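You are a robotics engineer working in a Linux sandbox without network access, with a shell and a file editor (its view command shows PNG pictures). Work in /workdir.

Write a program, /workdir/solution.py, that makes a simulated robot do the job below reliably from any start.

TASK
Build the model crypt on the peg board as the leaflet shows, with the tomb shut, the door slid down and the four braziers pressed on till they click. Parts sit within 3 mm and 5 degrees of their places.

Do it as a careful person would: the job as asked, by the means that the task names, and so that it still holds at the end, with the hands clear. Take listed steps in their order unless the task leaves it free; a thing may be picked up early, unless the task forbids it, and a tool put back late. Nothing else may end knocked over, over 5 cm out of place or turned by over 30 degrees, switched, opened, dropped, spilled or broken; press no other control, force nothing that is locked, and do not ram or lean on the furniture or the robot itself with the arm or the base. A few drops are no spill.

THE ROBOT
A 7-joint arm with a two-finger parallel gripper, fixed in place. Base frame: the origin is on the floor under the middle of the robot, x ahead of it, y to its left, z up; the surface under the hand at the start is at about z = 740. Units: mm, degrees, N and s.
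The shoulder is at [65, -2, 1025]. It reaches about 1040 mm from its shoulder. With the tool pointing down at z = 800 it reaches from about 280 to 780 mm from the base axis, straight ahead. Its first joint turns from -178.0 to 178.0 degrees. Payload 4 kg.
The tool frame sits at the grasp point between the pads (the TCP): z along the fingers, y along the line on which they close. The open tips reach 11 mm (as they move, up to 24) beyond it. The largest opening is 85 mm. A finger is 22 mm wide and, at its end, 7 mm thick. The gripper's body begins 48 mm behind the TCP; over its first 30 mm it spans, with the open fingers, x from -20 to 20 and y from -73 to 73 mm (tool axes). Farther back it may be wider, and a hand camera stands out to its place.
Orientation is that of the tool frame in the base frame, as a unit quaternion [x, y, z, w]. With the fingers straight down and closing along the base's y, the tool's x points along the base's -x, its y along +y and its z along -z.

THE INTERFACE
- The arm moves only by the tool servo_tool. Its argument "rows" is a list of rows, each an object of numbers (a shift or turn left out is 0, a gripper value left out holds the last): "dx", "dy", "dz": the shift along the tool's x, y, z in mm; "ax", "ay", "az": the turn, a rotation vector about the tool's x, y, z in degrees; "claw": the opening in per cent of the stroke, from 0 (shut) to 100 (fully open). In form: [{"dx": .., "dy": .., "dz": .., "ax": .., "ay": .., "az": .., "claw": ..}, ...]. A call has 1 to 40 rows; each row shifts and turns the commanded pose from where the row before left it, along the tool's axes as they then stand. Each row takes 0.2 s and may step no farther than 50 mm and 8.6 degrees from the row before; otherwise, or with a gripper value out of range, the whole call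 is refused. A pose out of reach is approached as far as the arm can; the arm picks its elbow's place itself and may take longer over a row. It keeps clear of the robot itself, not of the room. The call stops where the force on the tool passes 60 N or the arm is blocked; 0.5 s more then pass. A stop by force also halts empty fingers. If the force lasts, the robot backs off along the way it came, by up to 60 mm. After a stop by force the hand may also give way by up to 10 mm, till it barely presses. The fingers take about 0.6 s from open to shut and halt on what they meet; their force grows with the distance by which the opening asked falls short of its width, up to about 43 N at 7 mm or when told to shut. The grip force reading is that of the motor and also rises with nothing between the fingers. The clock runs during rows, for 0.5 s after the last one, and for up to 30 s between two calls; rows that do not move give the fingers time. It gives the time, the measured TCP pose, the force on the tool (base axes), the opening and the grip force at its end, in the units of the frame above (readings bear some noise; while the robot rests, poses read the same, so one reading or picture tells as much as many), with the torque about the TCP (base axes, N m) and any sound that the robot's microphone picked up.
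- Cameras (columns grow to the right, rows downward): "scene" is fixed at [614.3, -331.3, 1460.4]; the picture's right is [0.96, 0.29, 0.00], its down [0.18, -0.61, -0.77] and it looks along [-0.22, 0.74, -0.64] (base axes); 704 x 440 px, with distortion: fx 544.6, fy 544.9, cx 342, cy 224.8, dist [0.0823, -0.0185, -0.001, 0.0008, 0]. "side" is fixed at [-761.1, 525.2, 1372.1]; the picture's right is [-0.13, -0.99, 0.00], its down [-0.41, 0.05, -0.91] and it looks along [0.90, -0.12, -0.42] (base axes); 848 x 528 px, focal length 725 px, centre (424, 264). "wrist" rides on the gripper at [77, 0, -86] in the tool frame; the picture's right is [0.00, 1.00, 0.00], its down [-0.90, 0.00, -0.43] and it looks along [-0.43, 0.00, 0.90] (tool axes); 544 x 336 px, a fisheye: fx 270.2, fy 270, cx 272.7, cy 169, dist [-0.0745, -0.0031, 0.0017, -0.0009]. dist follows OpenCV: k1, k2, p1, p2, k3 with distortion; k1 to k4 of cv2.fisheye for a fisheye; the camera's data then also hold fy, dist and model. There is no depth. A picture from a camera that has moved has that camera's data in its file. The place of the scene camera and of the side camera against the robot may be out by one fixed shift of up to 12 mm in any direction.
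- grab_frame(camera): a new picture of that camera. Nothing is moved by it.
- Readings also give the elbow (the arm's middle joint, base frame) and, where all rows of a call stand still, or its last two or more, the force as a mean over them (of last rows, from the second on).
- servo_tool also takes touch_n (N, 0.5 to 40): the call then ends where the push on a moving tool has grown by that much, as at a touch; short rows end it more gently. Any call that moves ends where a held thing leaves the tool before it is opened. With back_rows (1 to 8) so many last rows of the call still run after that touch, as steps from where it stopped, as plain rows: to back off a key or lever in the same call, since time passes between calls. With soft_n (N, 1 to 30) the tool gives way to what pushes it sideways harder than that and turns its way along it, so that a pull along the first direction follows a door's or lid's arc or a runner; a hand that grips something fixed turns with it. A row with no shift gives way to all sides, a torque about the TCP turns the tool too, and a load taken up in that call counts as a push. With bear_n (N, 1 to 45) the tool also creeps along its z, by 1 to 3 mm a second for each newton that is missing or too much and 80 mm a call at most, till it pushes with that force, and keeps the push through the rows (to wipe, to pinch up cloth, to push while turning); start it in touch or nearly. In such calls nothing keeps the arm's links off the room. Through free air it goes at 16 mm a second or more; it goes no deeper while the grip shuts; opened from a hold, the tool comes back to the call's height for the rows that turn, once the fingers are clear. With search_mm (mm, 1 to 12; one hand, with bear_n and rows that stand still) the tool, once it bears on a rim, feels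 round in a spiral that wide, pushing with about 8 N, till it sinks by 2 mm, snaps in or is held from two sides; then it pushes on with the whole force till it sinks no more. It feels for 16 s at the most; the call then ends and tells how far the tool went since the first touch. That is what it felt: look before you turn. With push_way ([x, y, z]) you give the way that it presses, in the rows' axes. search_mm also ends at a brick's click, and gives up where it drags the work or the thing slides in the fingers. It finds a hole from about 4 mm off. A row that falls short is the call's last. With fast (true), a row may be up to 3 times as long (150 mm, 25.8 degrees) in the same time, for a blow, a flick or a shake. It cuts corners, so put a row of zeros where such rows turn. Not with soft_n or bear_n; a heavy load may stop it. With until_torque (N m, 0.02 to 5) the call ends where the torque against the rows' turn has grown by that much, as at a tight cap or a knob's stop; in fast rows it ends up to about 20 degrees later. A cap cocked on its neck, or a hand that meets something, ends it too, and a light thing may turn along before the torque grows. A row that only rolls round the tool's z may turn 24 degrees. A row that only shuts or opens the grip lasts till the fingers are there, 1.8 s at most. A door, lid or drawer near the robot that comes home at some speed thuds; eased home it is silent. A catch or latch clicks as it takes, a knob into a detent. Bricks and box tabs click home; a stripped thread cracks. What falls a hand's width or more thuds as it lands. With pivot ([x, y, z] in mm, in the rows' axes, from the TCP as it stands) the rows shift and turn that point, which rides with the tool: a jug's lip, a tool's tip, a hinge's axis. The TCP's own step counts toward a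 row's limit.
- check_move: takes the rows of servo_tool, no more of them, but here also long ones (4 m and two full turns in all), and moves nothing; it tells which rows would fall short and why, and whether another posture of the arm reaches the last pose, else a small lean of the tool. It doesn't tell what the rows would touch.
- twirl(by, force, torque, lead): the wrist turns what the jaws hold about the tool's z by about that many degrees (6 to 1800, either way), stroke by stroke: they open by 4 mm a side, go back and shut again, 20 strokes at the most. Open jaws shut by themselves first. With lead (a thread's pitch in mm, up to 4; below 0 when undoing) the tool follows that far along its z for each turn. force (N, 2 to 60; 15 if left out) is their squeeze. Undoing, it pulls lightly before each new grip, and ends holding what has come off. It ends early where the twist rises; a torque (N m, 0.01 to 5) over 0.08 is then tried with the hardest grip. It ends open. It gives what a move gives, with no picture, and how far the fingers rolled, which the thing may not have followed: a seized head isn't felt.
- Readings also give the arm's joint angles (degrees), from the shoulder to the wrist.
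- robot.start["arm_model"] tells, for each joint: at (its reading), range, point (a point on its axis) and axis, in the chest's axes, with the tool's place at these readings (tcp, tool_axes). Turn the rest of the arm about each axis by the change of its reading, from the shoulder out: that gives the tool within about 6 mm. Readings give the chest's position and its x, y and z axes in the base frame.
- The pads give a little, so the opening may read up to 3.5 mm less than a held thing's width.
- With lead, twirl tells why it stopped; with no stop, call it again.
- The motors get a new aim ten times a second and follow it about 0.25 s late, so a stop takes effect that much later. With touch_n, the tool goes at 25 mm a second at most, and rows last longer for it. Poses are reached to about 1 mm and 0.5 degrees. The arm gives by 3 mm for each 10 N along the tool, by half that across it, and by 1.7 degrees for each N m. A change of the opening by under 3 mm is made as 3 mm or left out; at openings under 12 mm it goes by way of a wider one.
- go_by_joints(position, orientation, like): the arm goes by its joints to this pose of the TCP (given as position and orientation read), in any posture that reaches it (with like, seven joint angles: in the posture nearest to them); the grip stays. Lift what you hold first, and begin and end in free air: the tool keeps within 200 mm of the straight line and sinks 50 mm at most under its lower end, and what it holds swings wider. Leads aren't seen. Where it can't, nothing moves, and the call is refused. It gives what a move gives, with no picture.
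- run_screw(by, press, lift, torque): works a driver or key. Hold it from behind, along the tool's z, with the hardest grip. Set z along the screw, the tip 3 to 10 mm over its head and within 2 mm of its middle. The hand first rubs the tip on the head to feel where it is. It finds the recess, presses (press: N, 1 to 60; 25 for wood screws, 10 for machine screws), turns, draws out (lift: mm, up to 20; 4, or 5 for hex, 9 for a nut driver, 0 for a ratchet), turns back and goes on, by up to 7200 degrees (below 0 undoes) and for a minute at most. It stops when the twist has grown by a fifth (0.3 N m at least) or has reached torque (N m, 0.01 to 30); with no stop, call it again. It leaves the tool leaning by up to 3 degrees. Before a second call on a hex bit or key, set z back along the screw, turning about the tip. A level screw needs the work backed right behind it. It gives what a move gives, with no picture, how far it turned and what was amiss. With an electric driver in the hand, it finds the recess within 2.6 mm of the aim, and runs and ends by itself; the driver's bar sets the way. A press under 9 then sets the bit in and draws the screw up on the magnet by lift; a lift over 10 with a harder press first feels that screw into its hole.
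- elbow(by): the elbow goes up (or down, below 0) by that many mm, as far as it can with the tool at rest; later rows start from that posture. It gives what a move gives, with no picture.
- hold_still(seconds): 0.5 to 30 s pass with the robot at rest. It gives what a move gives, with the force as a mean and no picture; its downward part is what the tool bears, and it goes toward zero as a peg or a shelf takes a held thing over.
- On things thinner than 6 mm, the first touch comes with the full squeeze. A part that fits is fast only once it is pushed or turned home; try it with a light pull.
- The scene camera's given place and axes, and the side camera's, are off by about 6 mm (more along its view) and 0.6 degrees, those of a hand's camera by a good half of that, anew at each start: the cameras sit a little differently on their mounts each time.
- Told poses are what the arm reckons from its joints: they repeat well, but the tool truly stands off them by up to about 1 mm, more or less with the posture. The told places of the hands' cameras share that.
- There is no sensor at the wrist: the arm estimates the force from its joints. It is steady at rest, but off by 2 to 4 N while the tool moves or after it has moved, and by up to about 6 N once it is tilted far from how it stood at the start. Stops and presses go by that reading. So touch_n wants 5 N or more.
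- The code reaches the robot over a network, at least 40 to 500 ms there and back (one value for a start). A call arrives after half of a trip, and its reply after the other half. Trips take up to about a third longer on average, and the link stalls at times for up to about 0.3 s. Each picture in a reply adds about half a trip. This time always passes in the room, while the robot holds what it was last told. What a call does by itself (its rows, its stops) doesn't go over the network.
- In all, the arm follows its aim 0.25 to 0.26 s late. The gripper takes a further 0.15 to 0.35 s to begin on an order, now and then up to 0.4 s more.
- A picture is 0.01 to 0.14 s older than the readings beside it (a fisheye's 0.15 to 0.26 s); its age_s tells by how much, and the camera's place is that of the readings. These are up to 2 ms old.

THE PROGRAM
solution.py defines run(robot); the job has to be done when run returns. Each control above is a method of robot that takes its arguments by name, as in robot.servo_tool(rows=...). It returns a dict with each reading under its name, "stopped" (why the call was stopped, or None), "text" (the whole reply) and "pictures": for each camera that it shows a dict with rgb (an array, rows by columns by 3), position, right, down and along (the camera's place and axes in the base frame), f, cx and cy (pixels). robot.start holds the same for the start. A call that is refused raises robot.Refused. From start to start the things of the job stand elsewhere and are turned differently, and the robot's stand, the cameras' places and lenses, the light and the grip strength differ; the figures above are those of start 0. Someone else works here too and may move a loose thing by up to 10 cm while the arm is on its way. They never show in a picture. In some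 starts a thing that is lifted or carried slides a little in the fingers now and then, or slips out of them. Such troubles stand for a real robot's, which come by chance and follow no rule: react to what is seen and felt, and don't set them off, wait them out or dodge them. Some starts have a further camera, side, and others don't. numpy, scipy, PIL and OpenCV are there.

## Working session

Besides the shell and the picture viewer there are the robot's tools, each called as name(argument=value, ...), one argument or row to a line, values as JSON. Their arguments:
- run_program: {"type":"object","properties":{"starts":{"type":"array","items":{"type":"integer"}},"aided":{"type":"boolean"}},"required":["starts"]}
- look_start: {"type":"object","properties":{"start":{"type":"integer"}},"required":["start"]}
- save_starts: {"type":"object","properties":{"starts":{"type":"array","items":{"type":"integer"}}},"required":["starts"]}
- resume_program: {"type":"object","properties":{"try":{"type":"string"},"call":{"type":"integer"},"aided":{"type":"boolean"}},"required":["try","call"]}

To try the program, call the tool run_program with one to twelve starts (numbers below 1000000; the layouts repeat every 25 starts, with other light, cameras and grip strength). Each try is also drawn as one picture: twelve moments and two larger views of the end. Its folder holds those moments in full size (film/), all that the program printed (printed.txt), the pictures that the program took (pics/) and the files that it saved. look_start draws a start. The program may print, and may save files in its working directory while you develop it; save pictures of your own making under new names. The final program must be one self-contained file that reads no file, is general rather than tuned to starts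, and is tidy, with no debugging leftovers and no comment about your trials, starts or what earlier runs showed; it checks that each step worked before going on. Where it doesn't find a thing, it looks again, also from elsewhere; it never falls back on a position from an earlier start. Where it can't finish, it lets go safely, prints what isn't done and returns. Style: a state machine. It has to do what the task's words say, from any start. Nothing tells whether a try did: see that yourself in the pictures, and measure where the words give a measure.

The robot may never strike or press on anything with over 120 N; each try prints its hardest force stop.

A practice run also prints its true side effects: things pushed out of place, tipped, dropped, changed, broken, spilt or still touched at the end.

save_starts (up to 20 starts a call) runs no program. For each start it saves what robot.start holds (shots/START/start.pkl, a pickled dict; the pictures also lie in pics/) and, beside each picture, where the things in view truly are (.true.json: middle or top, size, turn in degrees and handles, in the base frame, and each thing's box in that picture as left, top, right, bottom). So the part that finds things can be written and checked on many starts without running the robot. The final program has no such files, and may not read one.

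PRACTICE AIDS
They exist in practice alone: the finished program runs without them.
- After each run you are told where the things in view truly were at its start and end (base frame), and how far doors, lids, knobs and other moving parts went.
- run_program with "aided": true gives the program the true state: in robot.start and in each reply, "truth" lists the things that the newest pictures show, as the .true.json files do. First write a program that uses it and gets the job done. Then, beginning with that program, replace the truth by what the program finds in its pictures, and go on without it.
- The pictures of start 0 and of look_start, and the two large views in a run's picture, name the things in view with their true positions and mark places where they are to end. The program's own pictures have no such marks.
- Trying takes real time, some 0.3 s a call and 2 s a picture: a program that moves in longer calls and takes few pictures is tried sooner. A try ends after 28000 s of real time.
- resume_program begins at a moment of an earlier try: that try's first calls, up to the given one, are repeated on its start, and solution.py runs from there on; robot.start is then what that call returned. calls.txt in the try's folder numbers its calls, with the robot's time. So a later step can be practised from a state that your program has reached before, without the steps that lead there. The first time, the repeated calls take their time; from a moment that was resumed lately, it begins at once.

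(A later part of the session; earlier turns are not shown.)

```bash
cd /workdir; ls; cat flow.sh; wc -l src/*.py; ls tries 2>/dev/null | tail -20
```

```text
ana.py
brief.py
build.py
cal.pkl
cal0.npy
cal0.py
crop.py
dev.py
drops.pkl
exp
exp_cap.py
exp_drop.py
exp_fall.py
exp_slip.py
final_v6.py
flow.sh
geo.py
mkdata.py
mkdrops.py
ortho.py
pics
prog.py
runs
shots
solution.py
spies.py
src
src_v1
src_v2
src_v3
src_v4
src_v5
src_v6
start0
surveys.pkl
sv
tail.py
truth.py
v
worlds.pkl
worlds25.pkl
grep -vE "~ take_in|choose -> (INSPECT)|approach -> GRIP|grip -> CARRY|carry -> |recover ->|set_down -> CHOOSE|insert -> PRESS|press -> RELEASE|release -> CHOOSE|inspect -> SURVEY|search -> CHOOSE|r [0-9]+: (touch|sank)|presence [^!]*$|thud|snap|~ find [a-z]+ q (-|0\.[01])" runs/$1/log.txt | sed -E 's/ \([0-9.]+s\) j3 -?[0-9]+//; s/board \[[0-9. ]+\] -?[0-9.]+ //; s/ t[0-9]+ / /; s/choose -> APPROACH //; s/^ +/ /; s/~ find/f/; s/ at \[[^]]*\] board/ B/; s/ +/ /g; s/\. / /g; s/\.\]/]/g; s/missing \{\}//' | grep -v " direct cost" | cut -c1-150
   167 src/00_head.py
   139 src/10_models.py
   112 src/15_hand.py
   181 src/20_view.py
    51 src/30_board.py
    56 src/35_track.py
   278 src/40_survey.py
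   120 src/45_world.py
   135 src/47_stray.py
   298 src/50_plan.py
   123 src/60_arm.py
   430 src/70_job.py
  2090 total
```

```bash
cd /workdir; cat src/70_job.py
```

```text
# ---------------------------------------------------------------- the job

TABLE = 740.0
# The camera's stations for a survey: its distance from the shoulder, its outward lean, and its bearings.
SURVEY_RINGS = ((320, 0, (82, 56, 30, 4)), (490, 0, (8, 30, 52, 74)), (665, 8, (82, 61, 40, 19, -2)))
SURVEY_HEIGHT = 415.0
ROUND_THE_BOARD = ((0, 30), (70, 10), (120, 0), (0, 0), (-70, 10), (-120, 0))    # the hand's roll and lean
RING_HEIGHT, RING_RADIUS = 280.0, 70.0    # of the camera's stations for a close search
MOST_TRIES = 24      # for one slot; a survey that yields no move counts as several
MOST_MISHAPS = 40
UNREADABLE = (ArithmeticError, LookupError, ValueError, cv2.error)    # raised by pictures that show too little
BRAZIER_RIDE = 1.3    # how much higher than its model a lying brazier comes to sit in the fingers

# How a part goes in: the height from which it must go straight down, how far it keeps from its
# neighbours above that, the height below which it is in, and the push that takes it there.
Fitting = namedtuple('Fitting', 'entry aside home force')
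FITTINGS = {'floor': Fitting(9, 0, 2.5, 12), 'wall': Fitting(9, 3, 2.5, 12), 'corner': Fitting(9, 3.5, 2.5, 12),
            'doorway': Fitting(16, 0, 2.5, 15), 'tomb': Fitting(8, 0, 2.2, 10), 'lid': Fitting(7, 0, 1.8, 10),
            'door': Fitting(48, 0, 9, 12), 'brazier': Fitting(11, 0, 4, 12)}

State = enum.Enum('State', 'FIND_BOARD SURVEY SEARCH CHOOSE APPROACH GRIP CARRY INSERT PRESS RELEASE RETAKE '
                           'PUT_ASIDE SET_DOWN RECOVER INSPECT FINISH DONE')


def looking(eye, lean):
    """The tool pose that puts the camera at eye, looking down and outward."""
    return pose(*eye, yaw=bearing(eye), pitch=-lean) @ pose(roll=180) @ inverse(CAMERA)


class Builder:
    """The state machine. Each state is a method that does one step and returns the next state."""

    def __init__(self, robot):
        self.arm, self.world = Arm(robot), World(TABLE)
        self.planner = Planner(self.world)
        self.random = np.random.default_rng(0)
        self.surveys, self.mishaps, self.tries = 0, 0, Counter()
        self.in_doubt = False                       # whether a mishap may have changed things since the last look
        self.slot = self.move = self.seat = None    # the slot in work, the move for it, its pose on the board
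        self.hold = self.appearance = None          # the tool in the frame of the held part, and that part's looks
        self.misses = 0                             # how often the held part has missed its place
        self.trouble_spots = []                     # where the hand was at the latest mishaps

    def run(self):
        state = State.FIND_BOARD
        while state is not State.DONE and self.mishaps < MOST_MISHAPS + 3:
            try:
                state = getattr(self, state.name.lower())()
            except (Blocked, Dropped, self.arm.robot.Refused, *UNREADABLE):
                self.mishaps += 1
                state = State.RECOVER if self.mishaps < MOST_MISHAPS else State.FINISH
        left = self.world.needed()
        print('Not in place: ' + ', '.join(f'{count} x {kind}' for kind, count in left.items()) if left
              else 'The crypt is built.')

    # ------------------------------------------------------------ helpers

    def held_pose(self):
        return self.arm.tool @ inverse(self.hold)

    def target(self):
        return self.move.target if self.seat is None else self.world.board @ self.seat

    def is_in(self):
        """Whether the held part is down in its slot."""
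        x, y, z = self.held_pose()[:3, 3] - self.target()[:3, 3]
        return z < FITTINGS[self.slot.kind].home and np.hypot(x, y) < 7

    def is_the_part(self, width):
        """Whether a thing of that width in the fingers can be the part. Any hold on a stray will do."""
        part, grasp = self.move.part, self.move.grasp
        if not part.stray or width < 3 or width > grasp.opening - 2:
            return abs(width - grasp.width) < 3
        crypt = Boxes.join([thing.boxes() for thing in self.world.crypt()])
        return width > grasp.width - 3 or hand_boxes(round(width)).at(self.arm.tool).gap(crypt) > 1

    def overhead(self):
        """A pose high above the near side of the table."""
        return looking(around_shoulder(450, bearing(self.arm.tool[:3, 3]), self.world.table + SURVEY_HEIGHT), 0)

    def go_to(self, goal):
        """Takes the hand, and what it holds, to a pose above the things on the table."""
        if self.arm.load:
            load = Boxes.around(SOLIDS[self.move.part.kind]).at(inverse(self.hold))
            boxes, opening = Boxes.join([hand_boxes(self.move.grasp.width), load]), None
        else:
            boxes, opening = hand_boxes(FULLY_OPEN), FULLY_OPEN
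        if self.arm.elbow_swing > (80 if self.arm.load else 50):
            overhead = self.overhead()
            self.arm.travel(self.planner.route(self.arm.tool, overhead, boxes), opening=opening)
            self.arm.take_posture(overhead)
        self.arm.travel(self.planner.route(self.arm.tool, goal, boxes), opening=opening)
        if max(distance(self.arm.tool, goal)) > 15:
            raise Blocked()

    def rise_from(self, tool):
        self.arm.travel([raised(tool, height) for height in (4, 12, 25, 45, 70, RISE)])

    def come_down(self, tool, height, opening=None):
        """Lowers the hand with care to some height above a tool pose; tells whether the way was free."""
        stations = [raised(tool, over) for over in (70, 45, 25) if over > height] + [raised(tool, height)]
        return self.arm.follow(stations, step=5, opening=opening, touch_n=GUARD)

    def let_go(self):
        self.arm.set_fingers(self.arm.opening + 2 * PLAY)

    def take_hold_again(self):
        """Shuts the fingers on the part that they have just let go of."""
        if not self.arm.grip(self.is_the_part):
            self.arm.set_fingers(self.move.grasp.opening)
            raise Dropped()

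    def look_at_load(self):
        """Takes a picture, and notes from it whether the part has slid in the fingers."""
        view, kind = self.arm.look(), self.move.part.kind
        if kind != 'brazier':
            hold, match = self.appearance.follow(view, self.hold, self.move.grasp.width, 15 if kind in TILES else 3)
            if match > max(0.55, self.appearance.match(view, view.tool @ inverse(self.hold)) + 0.2):
                self.hold = hold
        return view

    def probe_grooves(self):
        """Tries a door that is held aslant at one place after another across its grooves, till it goes in."""
        entry = FITTINGS['door'].entry
        for across in (1.2, -1.2, 2.4, -2.4, 3.6, -3.6):
            if not self.is_in():
                above = pose(z=entry) @ self.target() @ pose(y=across) @ self.hold
                self.arm.travel([above], step=5)
                self.arm.settle(above)
                self.arm.feel_down(entry + 8, 7)

    def tour(self):
        """Pictures of the whole table, each time from somewhat other places."""
        views = []
        for radius, lean, bearings in SURVEY_RINGS:
            outward, sideways = self.random.uniform(-1, 1, 2) * (25, 8) * bool(self.surveys)
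            for direction in bearings:
                eye = around_shoulder(radius + outward, direction + sideways, self.world.table + SURVEY_HEIGHT)
                goal = leaned(looking(eye, lean))
                if self.surveys or views:
                    self.go_to(goal)
                if not views:
                    self.arm.take_posture(goal)
                views.append(self.arm.look())
        self.surveys += 1
        return views

    def circle(self, board):
        """Close pictures of the board from all sides."""
        views, obstacles = [], self.world.obstacles()
        for roll, lean in ROUND_THE_BOARD:
            for back in range(0, 200, 15):
                goal = leaned(pose(*board[:3, 3], yaw=bearing(board[:3, 3]), pitch=-lean)
                              @ pose(-back / 2, yaw=roll, roll=180) @ pose(35, 0, -145 - back))
                if strain(goal) < BENT_BACK and hand_boxes(FULLY_OPEN).at(goal).gap(obstacles, 20) > 15:
                    self.go_to(goal)
                    views.append(self.arm.look())
                    break
        return views

    def ring(self, spot):
        """Close pictures from straight over a spot and from round about there."""
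        views, obstacles, first = [], self.world.obstacles(), self.random.uniform(0, 45)
        for radius, direction in [(0, 0)] + [(RING_RADIUS, first + 45 * k) for k in range(8)]:
            eye = apply(pose(*spot, self.world.table + RING_HEIGHT, direction), [radius, 0, 0])
            goal = min((leaned(looking(eye, lean)) for lean in (0, -10, -20)), key=lambda tool: max(strain(tool), 1))
            if strain(goal) < BENT_BACK and hand_boxes(FULLY_OPEN).at(goal).gap(obstacles, 20) > 15:
                self.go_to(goal)
                views.append(self.arm.look())
        return views

    def reinstate(self, views):
        """Counts struck-off parts as built again where close views show them in their slots after all."""
        world = self.world
        world.follow_board(views)
        for slot, seat in world.placed.items():
            if slot not in world.built and slot.kind in world.missing():
                if Relief(views, world, world.board[:2, 3]).confirms(slot.kind, world.board @ seat, self.random):
                    world.built[slot] = seat

    # ------------------------------------------------------------ states

    def find_board(self):
        """Finds the peg board, calibrates the camera on its pegs, and makes a first survey."""
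        if self.surveys > 4:
            return State.FINISH
        views = self.tour()
        survey = Survey(views, self.world.table)
        rough = survey.board()
        if rough is None:
            return State.FIND_BOARD
        self.world.leaflets = survey.leaflets(bearing(rough[:3, 3]))
        views += self.circle(rough)
        found = calibrate(views, rough)
        if found is None:
            return State.FIND_BOARD
        self.arm.correction, self.world.board = found
        self.world.table = self.world.board[2, 3] - BOARD_HEIGHT
        self.world.take_in(Survey(views, self.world.table))
        return State.CHOOSE

    def survey(self):
        """Looks at the whole table anew."""
        survey = Survey(self.tour(), self.world.table)
        if self.in_doubt:
            self.world.find_moved_board(survey)
        self.world.take_in(survey)
        return State.SEARCH if self.world.missing() else State.CHOOSE

    def search(self):
        """Looks closely for a missing part: on the board, where things went wrong, and where something new lies."""
        world, spots, strays = self.world, [], []
        for spot in [world.board[:2, 3]] + self.trouble_spots + world.novelties()[:2]:
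            if world.missing() and all(np.linalg.norm(spot - other) > 90 for other in spots):
                spots.append(spot)
                views = self.ring(spot)
                if len(views) > 4 and len(spots) == 1:
                    self.reinstate(views)
                if len(views) > 4:
                    relief = Relief(views, world, spot)
                    strays += [relief.find(kind, self.random) for kind in world.missing()]
        strays = [stray for stray in strays if stray.quality > LEAST_QUALITY.get(stray.kind, 0.25)]
        if strays:
            world.take_in_stray(max(strays, key=lambda stray: stray.quality * area_of(stray.kind)))
        return State.CHOOSE

    def choose(self):
        """Plans the next move for the first slot that is still empty."""
        self.slot = next((slot for slot in SLOTS if slot not in self.world.built), None)
        self.tries[self.slot] += 1
        if self.tries[self.slot] > MOST_TRIES:
            return State.FINISH
        if self.slot is None:
            return State.INSPECT if self.in_doubt else State.FINISH
        self.move, direct = self.planner.next_move(self.slot)
        if self.in_doubt and not (self.move and self.move.part.stray):
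            return State.INSPECT
        if self.move is None:
            self.tries[self.slot] += MOST_TRIES // 4
            return State.SURVEY
        self.seat = inverse(self.world.board) @ self.move.target if direct else None
        return State.APPROACH

    def approach(self):
        """Goes over the part and makes sure of what it is and of where it lies now."""
        part, loose = self.move.part, self.world.loose
        self.go_to(raised(part.pose @ self.move.grasp.entry, RISE))
        if part.stray:
            return State.GRIP
        view = self.arm.look()
        seen = seen_closely(view, part, self.world.needed())
        if seen is None:
            return State.SURVEY
        loose[loose.index(part)] = seen
        if self.world.disturbed(view, seen.place):
            return State.SURVEY
        self.move = self.move._replace(part=seen)
        shift, turn = distance(part.pose, seen.pose)
        return State.GRIP if seen.kind == part.kind and shift < 5 and turn < 10 else State.CHOOSE

    def grip(self):
        """Pinches the part, notes how it sits in the fingers, and lifts it."""
        part, grasp = self.move.part, self.move.grasp
        tool = part.pose @ grasp.entry
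        self.in_doubt |= part.stray
        self.planner.failures.append(tool)
        if self.come_down(tool, 0, grasp.opening):
            self.arm.settle(tool)
        elif not part.stray or distance(self.arm.tool, tool)[0] > 5:
            raise Blocked()
        for _ in range(3):
            if self.arm.grip(self.is_the_part):
                break
            self.arm.set_fingers(grasp.opening)
        else:
            self.rise_from(tool)
            return State.SURVEY
        self.planner.failures.pop()
        self.world.loose.remove(part)
        if part.in_stand:
            for things in (self.world.clutter, self.world.fixtures):
                things.append(Thing(STAND, part.pose, part.margin))
        view = self.arm.look()
        off = to_vector(inverse(tool) @ view.tool)
        ride = BRAZIER_RIDE * np.hypot(*part.pose[2, :2]) if part.kind == 'brazier' else 0
        self.hold = pose(*-ride * part.pose[2, :3]) @ grasp.pose @ pose(off[0], 0, off[2], pitch=off[4])
        self.appearance = Appearance(view, SOLIDS[part.kind], view.tool @ inverse(self.hold), self.world.loose)
        self.misses = 0
        self.rise_from(tool)
        return State.CARRY

    def carry(self):
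        """Takes the part over its place, and checks there both the part and the place."""
        self.go_to(raised(self.target() @ self.hold, RISE))
        view = self.look_at_load()
        if self.seat is None:
            return State.SET_DOWN
        view.hide(SOLIDS[self.slot.kind], self.held_pose())
        sees_board = view.tool[2, 2] < -0.94 and self.tries[self.slot] < 5
        return State.PUT_ASIDE if sees_board and not self.world.follow_board([view]) else State.INSERT

    def insert(self):
        """Lowers the part into its slot by feel."""
        arm, slot, fitting = self.arm, self.slot, FITTINGS[self.slot.kind]
        aside = self.world.board @ pose(*np.sign([slot.x, slot.y]) * fitting.aside) @ self.seat
        arm.clicked = False
        if self.come_down(aside @ self.hold, fitting.entry):
            arm.settle(pose(z=fitting.entry) @ self.target() @ self.hold)
            arm.feel_down(fitting.entry + 8, 7)
        if self.held_pose()[2, 3] < self.target()[2, 3] + fitting.entry + 6:
            if not self.is_in() and slot.kind != 'door':
                self.look_at_load()
            if self.move.part.fallen:
                self.probe_grooves()
            elif not self.is_in():
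                arm.feel_round(4 + 2 * self.misses, fitting.force)
            if self.is_in() or arm.clicked and slot.kind == 'brazier':
                return State.PRESS
        self.misses += 1
        self.rise_from(self.target() @ self.hold)
        return State.CARRY if self.misses < 2 else State.PUT_ASIDE

    def press(self):
        """Pushes the door right down and a brazier on till it clicks, with a fresh, square grip if need be."""
        arm, grasp = self.arm, self.move.grasp
        if self.slot.kind == 'door':
            arm.feel_down(25, FITTINGS['door'].force)
        if self.slot.kind != 'brazier':
            return State.RELEASE
        for fresh_grip, force in ((False, 20), (True, 22), (True, 30)):
            if fresh_grip and not arm.clicked:
                self.let_go()
                arm.settle(pose(z=2) @ self.target() @ grasp.pose)
                self.take_hold_again()
                self.hold = grasp.pose
            if not arm.clicked:
                arm.feel_down(1.2 * force, force)
        if arm.clicked:
            return State.RELEASE
        self.rise_from(self.target() @ self.hold)
        return State.PUT_ASIDE

    def release(self):
        """Lets go of the part in its slot, and takes it out again if it doesn't stay put."""
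        arm, held = self.arm, self.held_pose()
        if self.move.part.fallen:
            self.let_go()
            self.rise_from(arm.aim)
            return State.RETAKE
        before = Appearance(arm.look(), SOLIDS[self.slot.kind], held)
        self.let_go()
        view = arm.look()
        if self.slot.kind != 'brazier' and max(before.match(view, held), before.match(view, self.target())) < 0.35:
            self.take_hold_again()
            self.rise_from(arm.aim)
            return State.PUT_ASIDE
        self.world.built[self.slot] = self.world.placed[self.slot] = self.seat
        self.in_doubt |= not self.world.needed()
        self.rise_from(arm.aim)
        return State.CHOOSE

    def retake(self):
        """Takes a door that went in by an awkward hold squarely by its lintel, so as to push it right down."""
        door = Part('door', seats(self.slot, self.world.board)[0], in_slot=True)
        self.seat, self.in_doubt = inverse(self.world.board) @ door.pose, True
        self.move = self.planner.direct(door, [door.pose], self.world.obstacles())
        if self.move is None:
            raise Blocked()
        self.hold = self.move.grasp.pose
        self.go_to(raised(door.pose @ self.hold, RISE))
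        if not self.come_down(door.pose @ self.hold, 0, self.move.grasp.opening):
            raise Blocked()
        self.take_hold_again()
        return State.PRESS

    def put_aside(self):
        """Heads for the mat with a part that wouldn't go in, so as to take it afresh."""
        self.move = self.move._replace(target=self.planner.parking(self.move.part, self.move.grasp))
        self.seat, self.in_doubt = None, True
        return State.CARRY

    def set_down(self):
        """Puts the part down on the mat."""
        if self.come_down(self.move.target @ self.hold, 8):
            self.arm.feel_down(20, 6)
        elif self.held_pose()[2, 3] > self.move.target[2, 3] + 14 and self.misses < 4:
            self.misses += 1
            self.world.clutter.append(Thing(SOLIDS[self.move.part.kind], self.move.target, 10))
            raise Blocked()
        self.let_go()
        part = Part(self.move.part.kind, self.move.target)
        self.world.loose.append(part)
        self.rise_from(self.arm.aim)
        topples = part.fallen and all(rest[2, :3] @ part.pose[2, :3] < 0.98 for rest in resting_poses(part.kind))
        return State.SURVEY if self.in_doubt or topples else State.CHOOSE

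    def recover(self):
        """Backs away upward after a move that went wrong."""
        self.in_doubt, self.trouble_spots = True, [self.arm.tool[:2, 3]] + self.trouble_spots[:1]
        if not self.arm.load and self.move and self.arm.pinches_something():
            self.arm.load = self.arm.opening
        self.arm.follow([raised(self.arm.tool, 60)], step=10)
        if self.arm.load:
            return State.PUT_ASIDE
        return State.FIND_BOARD if self.world.board is None else State.SURVEY

    def inspect(self):
        """Looks the crypt over, and strikes off the parts that are no longer in their slots."""
        views = self.circle(self.world.board)
        if not self.world.follow_board(views):
            self.in_doubt = True
            return State.SURVEY
        self.in_doubt, self.world.built = False, dict(self.world.placed)
        for slot, presence in self.world.presence(views).items():
            if presence < (0.5 if slot.kind in TILES else 0.15):
                del self.world.built[slot]
        return State.SURVEY if self.world.missing() else State.CHOOSE

    def finish(self):
        """Leaves the hand empty and clear of the table."""
        if self.arm.load:
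            self.arm.feel_down(400, 6, step=5)
            self.let_go()
            self.rise_from(self.arm.aim)
        self.go_to(self.overhead())
        return State.DONE


def run(robot):
    Builder(robot).run()
```

```bash
cd /workdir; cat src/60_arm.py src/50_plan.py
```

```text
# ---------------------------------------------------------------- moving

GUARD = 10.0    # the push at which a move near things ends


class Blocked(Exception):
    """The hand met something where the way should be free, or can't get there."""


class Dropped(Exception):
    """The part has left the fingers."""


def line(start, goal, step, least_rows=1):
    """Poses a row apart on the straight way to the goal."""
    shift, turn = goal[:3, 3] - start[:3, 3], to_vector(inverse(start) @ goal)[3:]
    rows = max(int(max(np.linalg.norm(shift) / step, np.linalg.norm(turn) / 8.3)) + 1, least_rows)
    return [pose(*shift * k / rows) @ start @ to_pose(np.r_[0, 0, 0, turn * k / rows]) for k in range(1, rows + 1)]


class Arm:
    """The robot's controls, in terms of tool poses."""

    def __init__(self, robot):
        self.robot, self.reading = robot, robot.start
        self.aim = self.tool           # the commanded pose, from which the rows count
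        self.mount = inverse(self.tool) @ camera_pose(robot.start['pictures']['wrist'])
        self.correction = np.eye(4)    # of the camera on its mount
        self.load = None               # the width of what the fingers hold
        self.shut = self.clicked = False

    @property
    def tool(self):
        frame = pose(*self.reading['position'])
        frame[:3, :3] = Rotation.from_quat(self.reading['orientation']).as_matrix()
        return frame

    @property
    def opening(self):
        return self.reading['gripper_width']

    @property
    def elbow_swing(self):
        """How far the elbow has drifted out of the upright plane in which the planner has it."""
        return abs(self.reading['joint angles'][2])

    def take(self, reading, aim=None):
        """Notes a reply. The aim is drawn toward the measured pose, so that its errors don't add up."""
        self.reading = reading
        self.aim = self.tool if aim is None or reading['stopped'] else line(aim, self.tool, np.inf, 2)[0]
        self.clicked |= any(sound in str(reading.get('heard')) for sound in ('snap', 'click'))
        if self.load and (self.opening < self.load / 2 or 'left the tool' in str(reading['stopped'])):
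            self.load = None
            raise Dropped()

    def look(self):
        picture = self.robot.grab_frame(camera='wrist')['pictures']['wrist']
        return View(picture, camera_pose(picture) @ inverse(self.mount), round(self.opening), self.correction)

    def follow(self, stations, step=48.0, opening=None, **options):
        """Leads the tool through the stations; tells whether nothing stopped it."""
        way = [self.aim]
        for station in stations:
            way += line(way[-1], station, step)
        way += [way[-1]] * 2
        rows = [dict(zip(('dx', 'dy', 'dz', 'ax', 'ay', 'az'), map(float, to_vector(inverse(a) @ b))))
                for a, b in zip(way, way[1:])]
        if opening is not None:
            rows[0]['claw'], self.shut = 100 * min(opening / FULLY_OPEN, 1.0), opening == 0
        for first in range(0, len(rows), 40):
            self.take(self.robot.servo_tool(rows=rows[first:first + 40], **options), way[min(first + 40, len(rows))])
            if self.reading['stopped']:
                return False
        return True

    def travel(self, stations, **options):
        """Leads the tool through free air."""
        if not self.follow(stations, **options):
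            raise Blocked()

    def settle(self, goal):
        """Takes the tool the last bit of the way to a pose."""
        for _ in range(3):
            if max(distance(self.tool, goal)) < 0.8:
                return
            self.travel([goal], step=5, touch_n=GUARD)
        if max(distance(self.tool, goal)) > 2:
            raise Blocked()

    def take_posture(self, goal):
        """Goes by the joints to a pose high above the table, in the posture that the planner reckons with."""
        joints = np.insert(joints_for(goal), 2, 0)
        self.take(self.robot.go_by_joints(position=goal[:3, 3].tolist(), like=joints.tolist(),
                                          orientation=Rotation.from_matrix(goal[:3, :3]).as_quat().tolist()))

    def set_fingers(self, opening):
        self.load = None
        self.follow([], opening=opening)

    def grip(self, plausible):
        """Shuts the fingers; tells whether they hold something of a plausible width."""
        self.set_fingers(0)
        self.load = self.opening if plausible(self.opening) else None
        return self.load is not None

    def pinches_something(self):
        """Lets the fingers come to rest; tells whether they squeeze anything."""
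        self.follow([])
        return self.shut and self.opening > 3

    def feel_down(self, depth, force, step=1.5):
        """Lowers the tool till it meets that force, by the depth at most, and eases off there."""
        goal = pose(z=-depth) @ self.aim
        if self.follow([goal], step, touch_n=force) and distance(self.tool, goal)[0] > 2:
            self.aim = goal
            self.follow([self.tool])

    def feel_round(self, reach, force):
        """Bears down and circles till the part sinks, then pushes it home."""
        self.follow([], bear_n=force, search_mm=reach, push_way=(-self.tool[2, :3]).tolist())
        self.aim = self.tool


# ---------------------------------------------------------------- planning

RISE = 100.0         # the height over its place at which a part is carried
PLAY = 6.0           # the room between each open finger and the part
MOST_TILT = 55.0     # of the tool, from upright
LEVEL, ASLANT = 0.2, 0.7    # how steep the closing line may be as a rule, and for moving a part that fell
TILTS = np.arange(-52.5, 53, 7.5)
SKEWS = (0, -15, 15, -30, 30)

# Where a part can be pinched: a point, the turn of the closing line from the part's y, the width there,
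# how far past the point the finger tips may go, a cost for the less sure holds, and the line's rise.
Site = namedtuple('Site', 'point yaw width depth cost roll', defaults=[0])
BY_THE_BASE = [Site((0, 0, 9), yaw, 2 * EDGE, 7, 3) for yaw in (0, 90)]
SITES = {
    'floor': BY_THE_BASE,
    'wall': [Site((0, WALL_Y, 52), 0, 11, 13, 0), Site((0, WALL_Y, 50), 90, 50, 12, 1)] + BY_THE_BASE,
    'doorway': [Site((0, WALL_Y, 42), 90, 50, 12, 0)] + BY_THE_BASE
    + [Site((side * 20, WALL_Y, 42), 0, 11, 12, 3) for side in (-1, 1)],
    'corner': [Site((along, WALL_Y, 52), 0, 11, 13, along / 20) for along in (9, 15, 20)]
    + [Site((-WALL_Y, -along, 52), 90, 11, 13, along / 20) for along in (9, 15, 20)]
    + [Site((0, WALL_Y, 50), 90, 50, 12, 3), Site((-WALL_Y, 0, 50), 0, 50, 12, 3)] + BY_THE_BASE,
    'tomb': [Site((0, 0, 11), 90, 24, 8, 0), Site((0, 0, 11), 0, 42, 8, 0.5)],
    'lid': [Site((0, 0, 8), 90, 26, 5.5, 0), Site((0, 0, 8), 0, 44, 5.5, 0.5)],
    'door': [Site((0, 0, 46), 0, 11, 8, 0), Site((0, 0, 45), 90, 49, 3, 3)],
    'brazier': [Site((0, 0, 14), yaw, 18, 7, 0) for yaw in range(0, 180, 30)],
}
STRAY_SITES = {
    'floor': [Site((x, y, 6), 0, 12, 8, 2, 90) for x in (-18, 18) for y in (-18, 18)],
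    'tomb': [Site((0, 0, 9), 0, 18, 8, 2, 90)],
    'lid': [Site((0, 0, 2), 90, 15, 1.8, 3), Site((0, 0, 2), 0, 33, 1.8, 3), Site((0, 0, 6), 0, 13, 8, 3, 90)],
    'door': [Site((0, 0, 25), 0, 50, 2, 3, 90), Site((0, 0, 20), 90, 32, 2, 3), Site((0, 0, 8), 0, 4, 7, 3)],
    'brazier': [Site((0, 0, 14), yaw, 18, 7, 0) for yaw in range(0, 180, 10) if yaw % 30]
    + [Site((0, 0, 14.5), 0, 29, 7, 4, 90)],
}
PAD_SPOTS = [(1.0, 0, 0.0), (1.0, 5, 0.3), (1.0, -5, 0.3), (0.7, 5, 0.8), (0.7, -5, 0.8), (0.55, 7, 1.6),
             (0.55, -7, 1.6)]    # the share of a site's depth, the shift across the pads, the cost
SHALLOW_SPOTS = [(0.55, 0, 1.2), (0.25, 0, 3), (0.25, 7, 4), (0.25, -7, 4), (0.7, 10, 4), (0.7, -10, 4)]
LIKE_TURNS = {'tomb': (0, 180), 'lid': (0, 180), 'door': (0, 180), 'brazier': range(0, 360, 15)}

# The tool's pose in the part's frame, as the fingers come down and once they have shut and squared the part.
Grasp = namedtuple('Grasp', 'entry opening pose width cost')
Move = namedtuple('Move', 'cost part grasp target')
Landing = namedtuple('Landing', 'rest poses tipped')


def seats(slot, board):
    """The poses in which a part may be let go in its slot. The door may be left part way down its grooves."""
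    return [board @ pose(slot.x, slot.y, slot.z + short, slot.yaw + turn)
            for short in ((0, 14, 20) if slot.kind == 'door' else [0]) for turn in LIKE_TURNS.get(slot.kind, [0])]


def handiness(kind, frame):
    """How good a start it is for a part to lie so on the table: upright, or flat in the case of the door."""
    return abs(frame[2, 1]) if kind == 'door' else frame[2, 2]


@functools.lru_cache(maxsize=None)
def landings(kind):
    """The ways to leave a part on the table, the handiest first: at rest, or else tipped toward that rest."""
    rests = resting_poses(kind)
    if kind == 'brazier':
        return [Landing(rests[0], rests[:1], False)]
    slants = [grounded(kind, pose(**{axis: angle})) for axis in ('pitch', 'roll') for angle in range(0, 360, 15)]
    ends, ways = [toppled(kind, slant) for slant in slants], []
    for rest in sorted(rests[kind == 'door':], key=lambda rest: -handiness(kind, rest)):
        tipped = [slant for slant, end in zip(slants, ends) if end is rest and slant[2, :3] @ rest[2, :3] < 0.98]
        ways += [Landing(rest, [grounded(kind, rest)], False), Landing(rest, tipped, True)]
    return [way for way in ways if way.poses]


def grasps(part, to_mat, steepest, any_hold):
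    """All ways of pinching a part from above. For a move to the mat the fingers may come askew to it."""
    sites, spots = SITES[part.kind], PAD_SPOTS
    entries = [(skew, 2 * PLAY + 0.65 * abs(skew), 0) for skew in (SKEWS if to_mat else [0])]
    if any_hold or part.fallen:
        spots = spots + SHALLOW_SPOTS
    if any_hold:
        sites = sites + STRAY_SITES.get(part.kind, [])
        entries += [(skew, PLAY + 0.36 * abs(skew), 3) for skew in range(-45, 46, 15)]
    for site in sites:
        frame = pose(*site.point, yaw=site.yaw, roll=site.roll)
        up = part.pose[2, :3] @ frame[:3, :3]
        if abs(up[1]) < steepest:
            frame = frame @ pose(pitch=np.degrees(np.arctan2(up[0], up[2])))
            for tilt, (share, shift, cost), turn in itertools.product(TILTS, spots, (0, 180)):
                tool = pose(pitch=180 + tilt) @ pose(shift, 0, share * site.depth - tip_reach(site.width), turn)
                for skew, room, risk in entries:
                    if risk or abs(skew) <= 15 or site.width < 30 or site in BY_THE_BASE:    # else it would jam
                        yield Grasp(frame @ pose(yaw=skew) @ tool, min(FULLY_OPEN, site.width + room), frame @ tool,
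                                    site.width, site.cost + cost + risk + (2 + abs(skew) / 10) * bool(skew))


class Planner:
    """Finds grasps, places to set things down, and ways for the hand through the known world."""

    def __init__(self, world):
        self.world = world
        self.failures = []    # the tool poses at which a grip came to nothing

    def efforts(self, tools, widths, steepest=LEVEL):
        """The cost of holding a part at each of some tool poses; infinite where it can't be done."""
        tilt = np.degrees(np.arccos(np.clip(-tools[:, 2, 2], -1, 1)))
        lowest = tools[:, 2, 3].copy()
        for width in set(widths):
            lowest[widths == width] += (tools[widths == width, 2, :3] @ hand_corners(width).T).min(1)
        good = (tilt < MOST_TILT) & (np.abs(tools[:, 2, 1]) < steepest) & (lowest > self.world.table + 1.5)
        costs = np.full(len(tools), np.inf)
        if good.any():
            costs[good] = strain(tools[good]) + (tilt[good] / 25) ** 1.5 + 10 * tools[good, 2, 1] ** 2
        return costs

    @staticmethod
    def descent(tool, opening, width):
        """The room that the hand takes up as it comes down to a tool pose and shuts; None if out of reach."""
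        way = np.array([raised(tool, height) for height in (0, 12, 25, 45, 70, RISE)])
        if strain(way).max() > strain(tool) + BENT_BACK / 2 or distance(way[2], tool)[1] > 0.1:
            return None
        return Boxes.join([hand_boxes(width).at(tool), hand_boxes(opening).at(way), hand_boxes(FULLY_OPEN).at(way[-1])])

    def crowding(self, tool, opening, width, obstacles):
        """The cost of coming down to a tool pose between obstacles; infinite where the hand would touch them."""
        hand = self.descent(tool, opening, width)
        gap = hand.gap(obstacles) if hand else 0
        return 3 * (1 - gap / 10) ** 2 if gap >= 1 else np.inf

    def moves(self, part, targets, obstacles, to_mat=False, risks=0.0, any_hold=False):
        """Ways of taking a part to the target poses, the cheapest first and one to each."""
        steepest = ASLANT if any_hold or to_mat and part.fallen else LEVEL
        options = list(grasps(part, to_mat, steepest, any_hold))
        if not options or not targets:
            return
        entries, _, tools, widths, costs = map(np.array, zip(*options))
        entries = part.pose @ entries
        costs = costs + self.efforts(entries, widths, steepest)
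        for failure in self.failures:
            near = np.linalg.norm(entries[:, :3, 3] - failure[:3, 3], axis=1) < 20
            costs += 3 * (near & (np.abs(entries[:, :3, 1] @ failure[:3, 1]) > 0.9))
        usable = costs < BENT_BACK
        if not usable.any():
            return
        options = list(itertools.compress(options, usable))
        costs = costs[usable] + np.reshape(risks, (-1, 1)) \
            + [self.efforts(target @ tools[usable], widths[usable], steepest) for target in targets]
        if part.kind != 'door':
            costs[costs > BENT_BACK] = np.inf
        own = Boxes.around(part.solids)

        @functools.lru_cache(maxsize=None)
        def picking(k):
            grasp = options[k]
            hand = hand_boxes(grasp.opening).at(grasp.entry)
            if hand.at(part.pose).gap(obstacles, 1) < 1 or hand.gap(own) < 2.5:
                return np.inf
            return self.crowding(part.pose @ grasp.entry, grasp.opening, grasp.width, obstacles)

        found, given = {}, set()
        for number in np.argsort(costs, axis=None)[:np.isfinite(costs).sum()]:
            t, k = divmod(int(number), len(options))
            for ready in sorted(found, key=lambda ready: found[ready].cost):
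                if found[ready].cost <= costs[t, k] + 0.1:
                    given.add(ready)
                    yield found.pop(ready)
            bound = found[t].cost if t in found else np.inf
            if t not in given and costs[t, k] + picking(k) < bound:
                grasp = options[k]
                cost = costs[t, k] + picking(k) \
                    + self.crowding(targets[t] @ grasp.pose, grasp.width + 2 * PLAY, grasp.width, obstacles)
                if cost < bound:
                    found[t] = Move(cost, part, grasp, targets[t])
        yield from sorted(found.values(), key=lambda move: move.cost)

    def free_spots(self, part, keep_clear=(), count=3):
        """Spots on the bare mat where there is room to set a part down: within easy reach, or nearer than it is."""
        world = self.world
        free = world.bare.copy()
        for thing in world.things(but=[part]):
            free &= footprint(thing.solids, thing.pose, free.shape) == 0
        room = CELL * cv2.distanceTransform(np.uint8(free), cv2.DIST_L2, 5)
        places = MAP_CORNER + CELL * np.moveaxis(np.indices(free.shape)[::-1], 0, -1)
        radius = remoteness(places)
        merit = np.minimum(room, 80) - 0.12 * np.abs(radius - 480) \
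            - 0.02 * np.linalg.norm(places - world.board[:2, 3], axis=-1)
        merit[(room < 42) | (radius < 320) | (radius > max(700, remoteness(part.place) - 50))] = -np.inf
        for other in keep_clear:
            merit[np.linalg.norm(places - other.place[:2], axis=-1) < 200] = -np.inf
        spots = []
        while len(spots) < count and np.isfinite(merit.max()):
            spots.append(places[np.unravel_index(merit.argmax(), merit.shape)])
            merit[np.linalg.norm(places - spots[-1], axis=-1) < 70] = -np.inf
        return spots

    def direct(self, part, goals, obstacles):
        """The best move that takes a part straight into its slot, or None. Only a door goes there as it fell."""
        if part.stray or part.fallen and part.kind != 'door':
            return None
        return next(self.moves(part, goals, obstacles, False, [goal[2, 3] - goals[0][2, 3] for goal in goals]), None)

    def stage(self, part, goals, obstacles, keep_clear=(), last_resort=False):
        """A move to the bare mat that rights a part, or after which it can reach one of the goals or be righted."""
        kind, ways = part.kind, landings(part.kind)
        places = self.free_spots(part, keep_clear, 20 if last_resort else 3)
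        spots = [pose(x, y, self.world.table, yaw) for x, y in places for yaw in range(0, 360, 30)]
        for way in ways:
            if way.tipped and not part.stray and handiness(kind, way.rest) < handiness(kind, part.pose) + 0.3:
                continue
            better = [spot @ frame for other in ways if handiness(kind, other.rest) > handiness(kind, way.rest) + 0.3
                      for frame in other.poses for spot in spots[:12]]
            targets = [spot @ frame for frame in way.poses for spot in spots]
            risks = [20 * (1 - target[2, :3] @ way.rest[2, :3]) + max(remoteness(target[:3, 3]) - 650, 0) / 50
                     for target in targets]
            for move in self.moves(part, targets, obstacles, True, risks, part.stray or last_resort):
                staged = Part(kind, move.target)
                if way.tipped or not goals or self.direct(staged, goals, obstacles) \
                        or next(self.moves(staged, better, obstacles, True), None):
                    return move
        return None

    def make_room(self, part, goals, caution, keep_clear=()):
        """A move that takes away a loose part which keeps the hand from another."""
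        world = self.world
        move = self.stage(part, goals, world.obstacles(world.loose, caution=caution), keep_clear)
        if move is None or len(keep_clear) > 2:
            return None
        hand = self.descent(part.pose @ move.grasp.entry, move.grasp.opening, move.grasp.width)
        keep_clear = (*keep_clear, part)
        for other in world.loose:
            if other not in keep_clear and not other.in_stand and hand.gap(other.boxes(caution)) < 1:
                return self.stage(other, [], world.obstacles([other], caution=caution), keep_clear) \
                    or self.make_room(other, [], caution, keep_clear)
        return None

    def parking(self, part, grasp):
        """A pose in which a held part can be left as it lay before: on the open mat, or else where it came from."""
        lying, obstacles = grounded(part.kind, part.pose), self.world.obstacles()
        spots = [] if part.in_stand else self.free_spots(part)
        targets = [pose(x, y, self.world.table, yaw) @ lying for x, y in spots for yaw in range(0, 360, 30)]
        costs = [self.efforts(np.array([target @ grasp.pose]), np.array([grasp.width]))[0]
                 + self.crowding(target @ grasp.pose, grasp.width + 2 * PLAY, grasp.width, obstacles)
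                 for target in targets]
        return targets[np.argmin(costs)] if np.isfinite(costs).any() else part.pose

    def next_move(self, slot):
        """The next move toward filling a slot (or None), and whether it leads into it. Strays are cleared first."""
        world, goals = self.world, seats(slot, self.world.board)

        def straight_in(part, caution):
            return self.direct(part, goals, world.obstacles([part], caution=caution))

        def by_the_mat(part, caution):
            return self.stage(part, [] if part.stray else goals, world.obstacles([part], caution=caution))

        def after_another(part, caution):
            return self.make_room(part, [] if part.stray else goals, caution)

        def anyhow(part, caution):
            return self.stage(part, [], world.obstacles([part], caution=caution), last_resort=True)

        strays = [part for part in world.loose if part.stray]
        fitting = [part for part in world.loose if part.kind == slot.kind and not part.stray]
        ways = list(itertools.product((1.0, 0.2), (straight_in, by_the_mat, after_another))) + [(0.2, anyhow)]
        for parts, (caution, way) in itertools.product((strays, fitting), ways):
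            moves = list(filter(None, (way(part, caution) for part in parts)))
            if moves:
                return min(moves, key=lambda move: move.cost), way is straight_in
        return None, False

    def route(self, start, goal, boxes):
        """Tool poses that lead the boxes round the hand from one pose to another, clear of all things."""
        obstacles = self.world.obstacles(floor=80)
        wanted = min(15, boxes.at([start, goal]).gap(obstacles, 20) - 2)

        def vias(tool):
            inward = around_shoulder(430, bearing(tool[:3, 3]), self.world.table + 320) - tool[:3, 3]
            return [[], [raised(tool, 60)], [raised(tool, 150)], [raised(tool, 40), leaned(pose(*inward) @ tool)]]

        ways = [sweep([start] + first + last[::-1] + [goal]) for first in vias(start) for last in vias(goal)]
        best, best_gap = None, -np.inf
        for way in sorted(ways, key=len):
            gap = boxes.at(way).gap(obstacles, 20)
            if gap >= wanted:
                return way
            if gap > best_gap:
                best, best_gap = way, gap
        return best


def sweep(stations):
    """Tool poses a row apart that lead through the stations as the joints would."""
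    way = []
    for start, goal in zip(stations, stations[1:]):
        first, last = joints_for(start), joints_for(goal)
        fine = [tool_pose(first + share * (last - first)) for share in np.linspace(0, 1, 9)]
        rows = 8 * max(max(np.divide(distance(a, b), (38, 7.5))) for a, b in zip(fine, fine[1:]))
        way += [tool_pose(first + share * (last - first)) for share in np.linspace(0, 1, int(rows) + 2)[1:-1]]
        way.append(goal)
    return way
```

```bash
cd /workdir; ls runs | tail -20; bash flow.sh 026_start121 | head -150
```

```text
024_start57
024_start60
024_start63
024_start67
025_start101
025_start104
025_start107
025_start112
025_start114
025_start117
025_start119
025_start121
026_start114
026_start121
026_start131
026_start133
026_start134
026_start140
026_start143
026_start145
38 find_board -> CHOOSE loose 16 
 61 [ 10.3 216.9 81.8 -0.4 1.3 65.6] F [ 1 1 -0] w 0.0 r 4: the held thing left the tool 
61 carry RAISED Dropped ['carry:1954', 'go_to:1752', 'travel:1615', 'follow:1608', 'take:1591'] 
90 survey -> CHOOSE loose 15 
102 inspect -> CHOOSE 
102 1 tomb STAGE cost 8.3 w 24 tilt 15 at [391 647 749]
 ~ seen_closely tomb -> tomb moved [6.8 0.7]
116 approach -> CHOOSE 
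241 9 corner STAGE cost 2.2 w 11 tilt 23 at [785 406 772]
 247 F [ 2 -0 -1] w 0.0 r 6: the held thing left the tool 
247 grip RAISED Dropped ['grip:1949', 'rise_from:1757', 'travel:1615', 'follow:1608', 'take:1591'] 
276 survey -> CHOOSE loose 7 
288 inspect -> CHOOSE 
288 9 corner STAGE cost 1.9 w 11 tilt 15 at [770 384 772]
 294 F [2 1 0] w 0.0 r 6: the held thing left the tool 
294 grip RAISED Dropped ['grip:1949', 'rise_from:1757', 'travel:1615', 'follow:1608', 'take:1591'] 
323 survey -> CHOOSE loose 7 
335 inspect -> CHOOSE 
335 9 corner STAGE cost 5.7 w 11 tilt 38 at [764 373 772]
348 9 corner STAGE cost 5.1 w 11 tilt 23 at [331 401 756]
 354 F [1 1 0] w 0.0 r 8: the held thing left the tool 
354 grip RAISED Dropped ['grip:1949', 'rise_from:1757', 'travel:1615', 'follow:1608', 'take:1591'] 
383 survey -> SEARCH loose 6 missing {'corner': 1}
476 survey -> SEARCH loose 6 missing {'corner': 1}
510 9 corner STAGE cost 8.8 w 11 tilt 45 at [479 667 772]
 ~ follow -0.06 -> 0.29 [ 3.5 0.7 13.5 0 14.1 0 ]
522 9 corner STAGE cost 5.1 w 11 tilt 23 at [241 503 756]
537 set_down -> SURVEY 
564 survey -> SEARCH loose 6 missing {'corner': 1}
633 choose -> SURVEY 
660 survey -> SEARCH loose 5 missing {'corner': 1}
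714 choose -> SURVEY 
741 survey -> SEARCH loose 5 missing {'corner': 1}
795 choose -> SURVEY 
822 survey -> SEARCH loose 5 missing {'corner': 1}
876 choose -> SURVEY 
903 survey -> SEARCH loose 5 missing {'corner': 1}
957 choose -> FINISH 
958 finish -> DONE 
```

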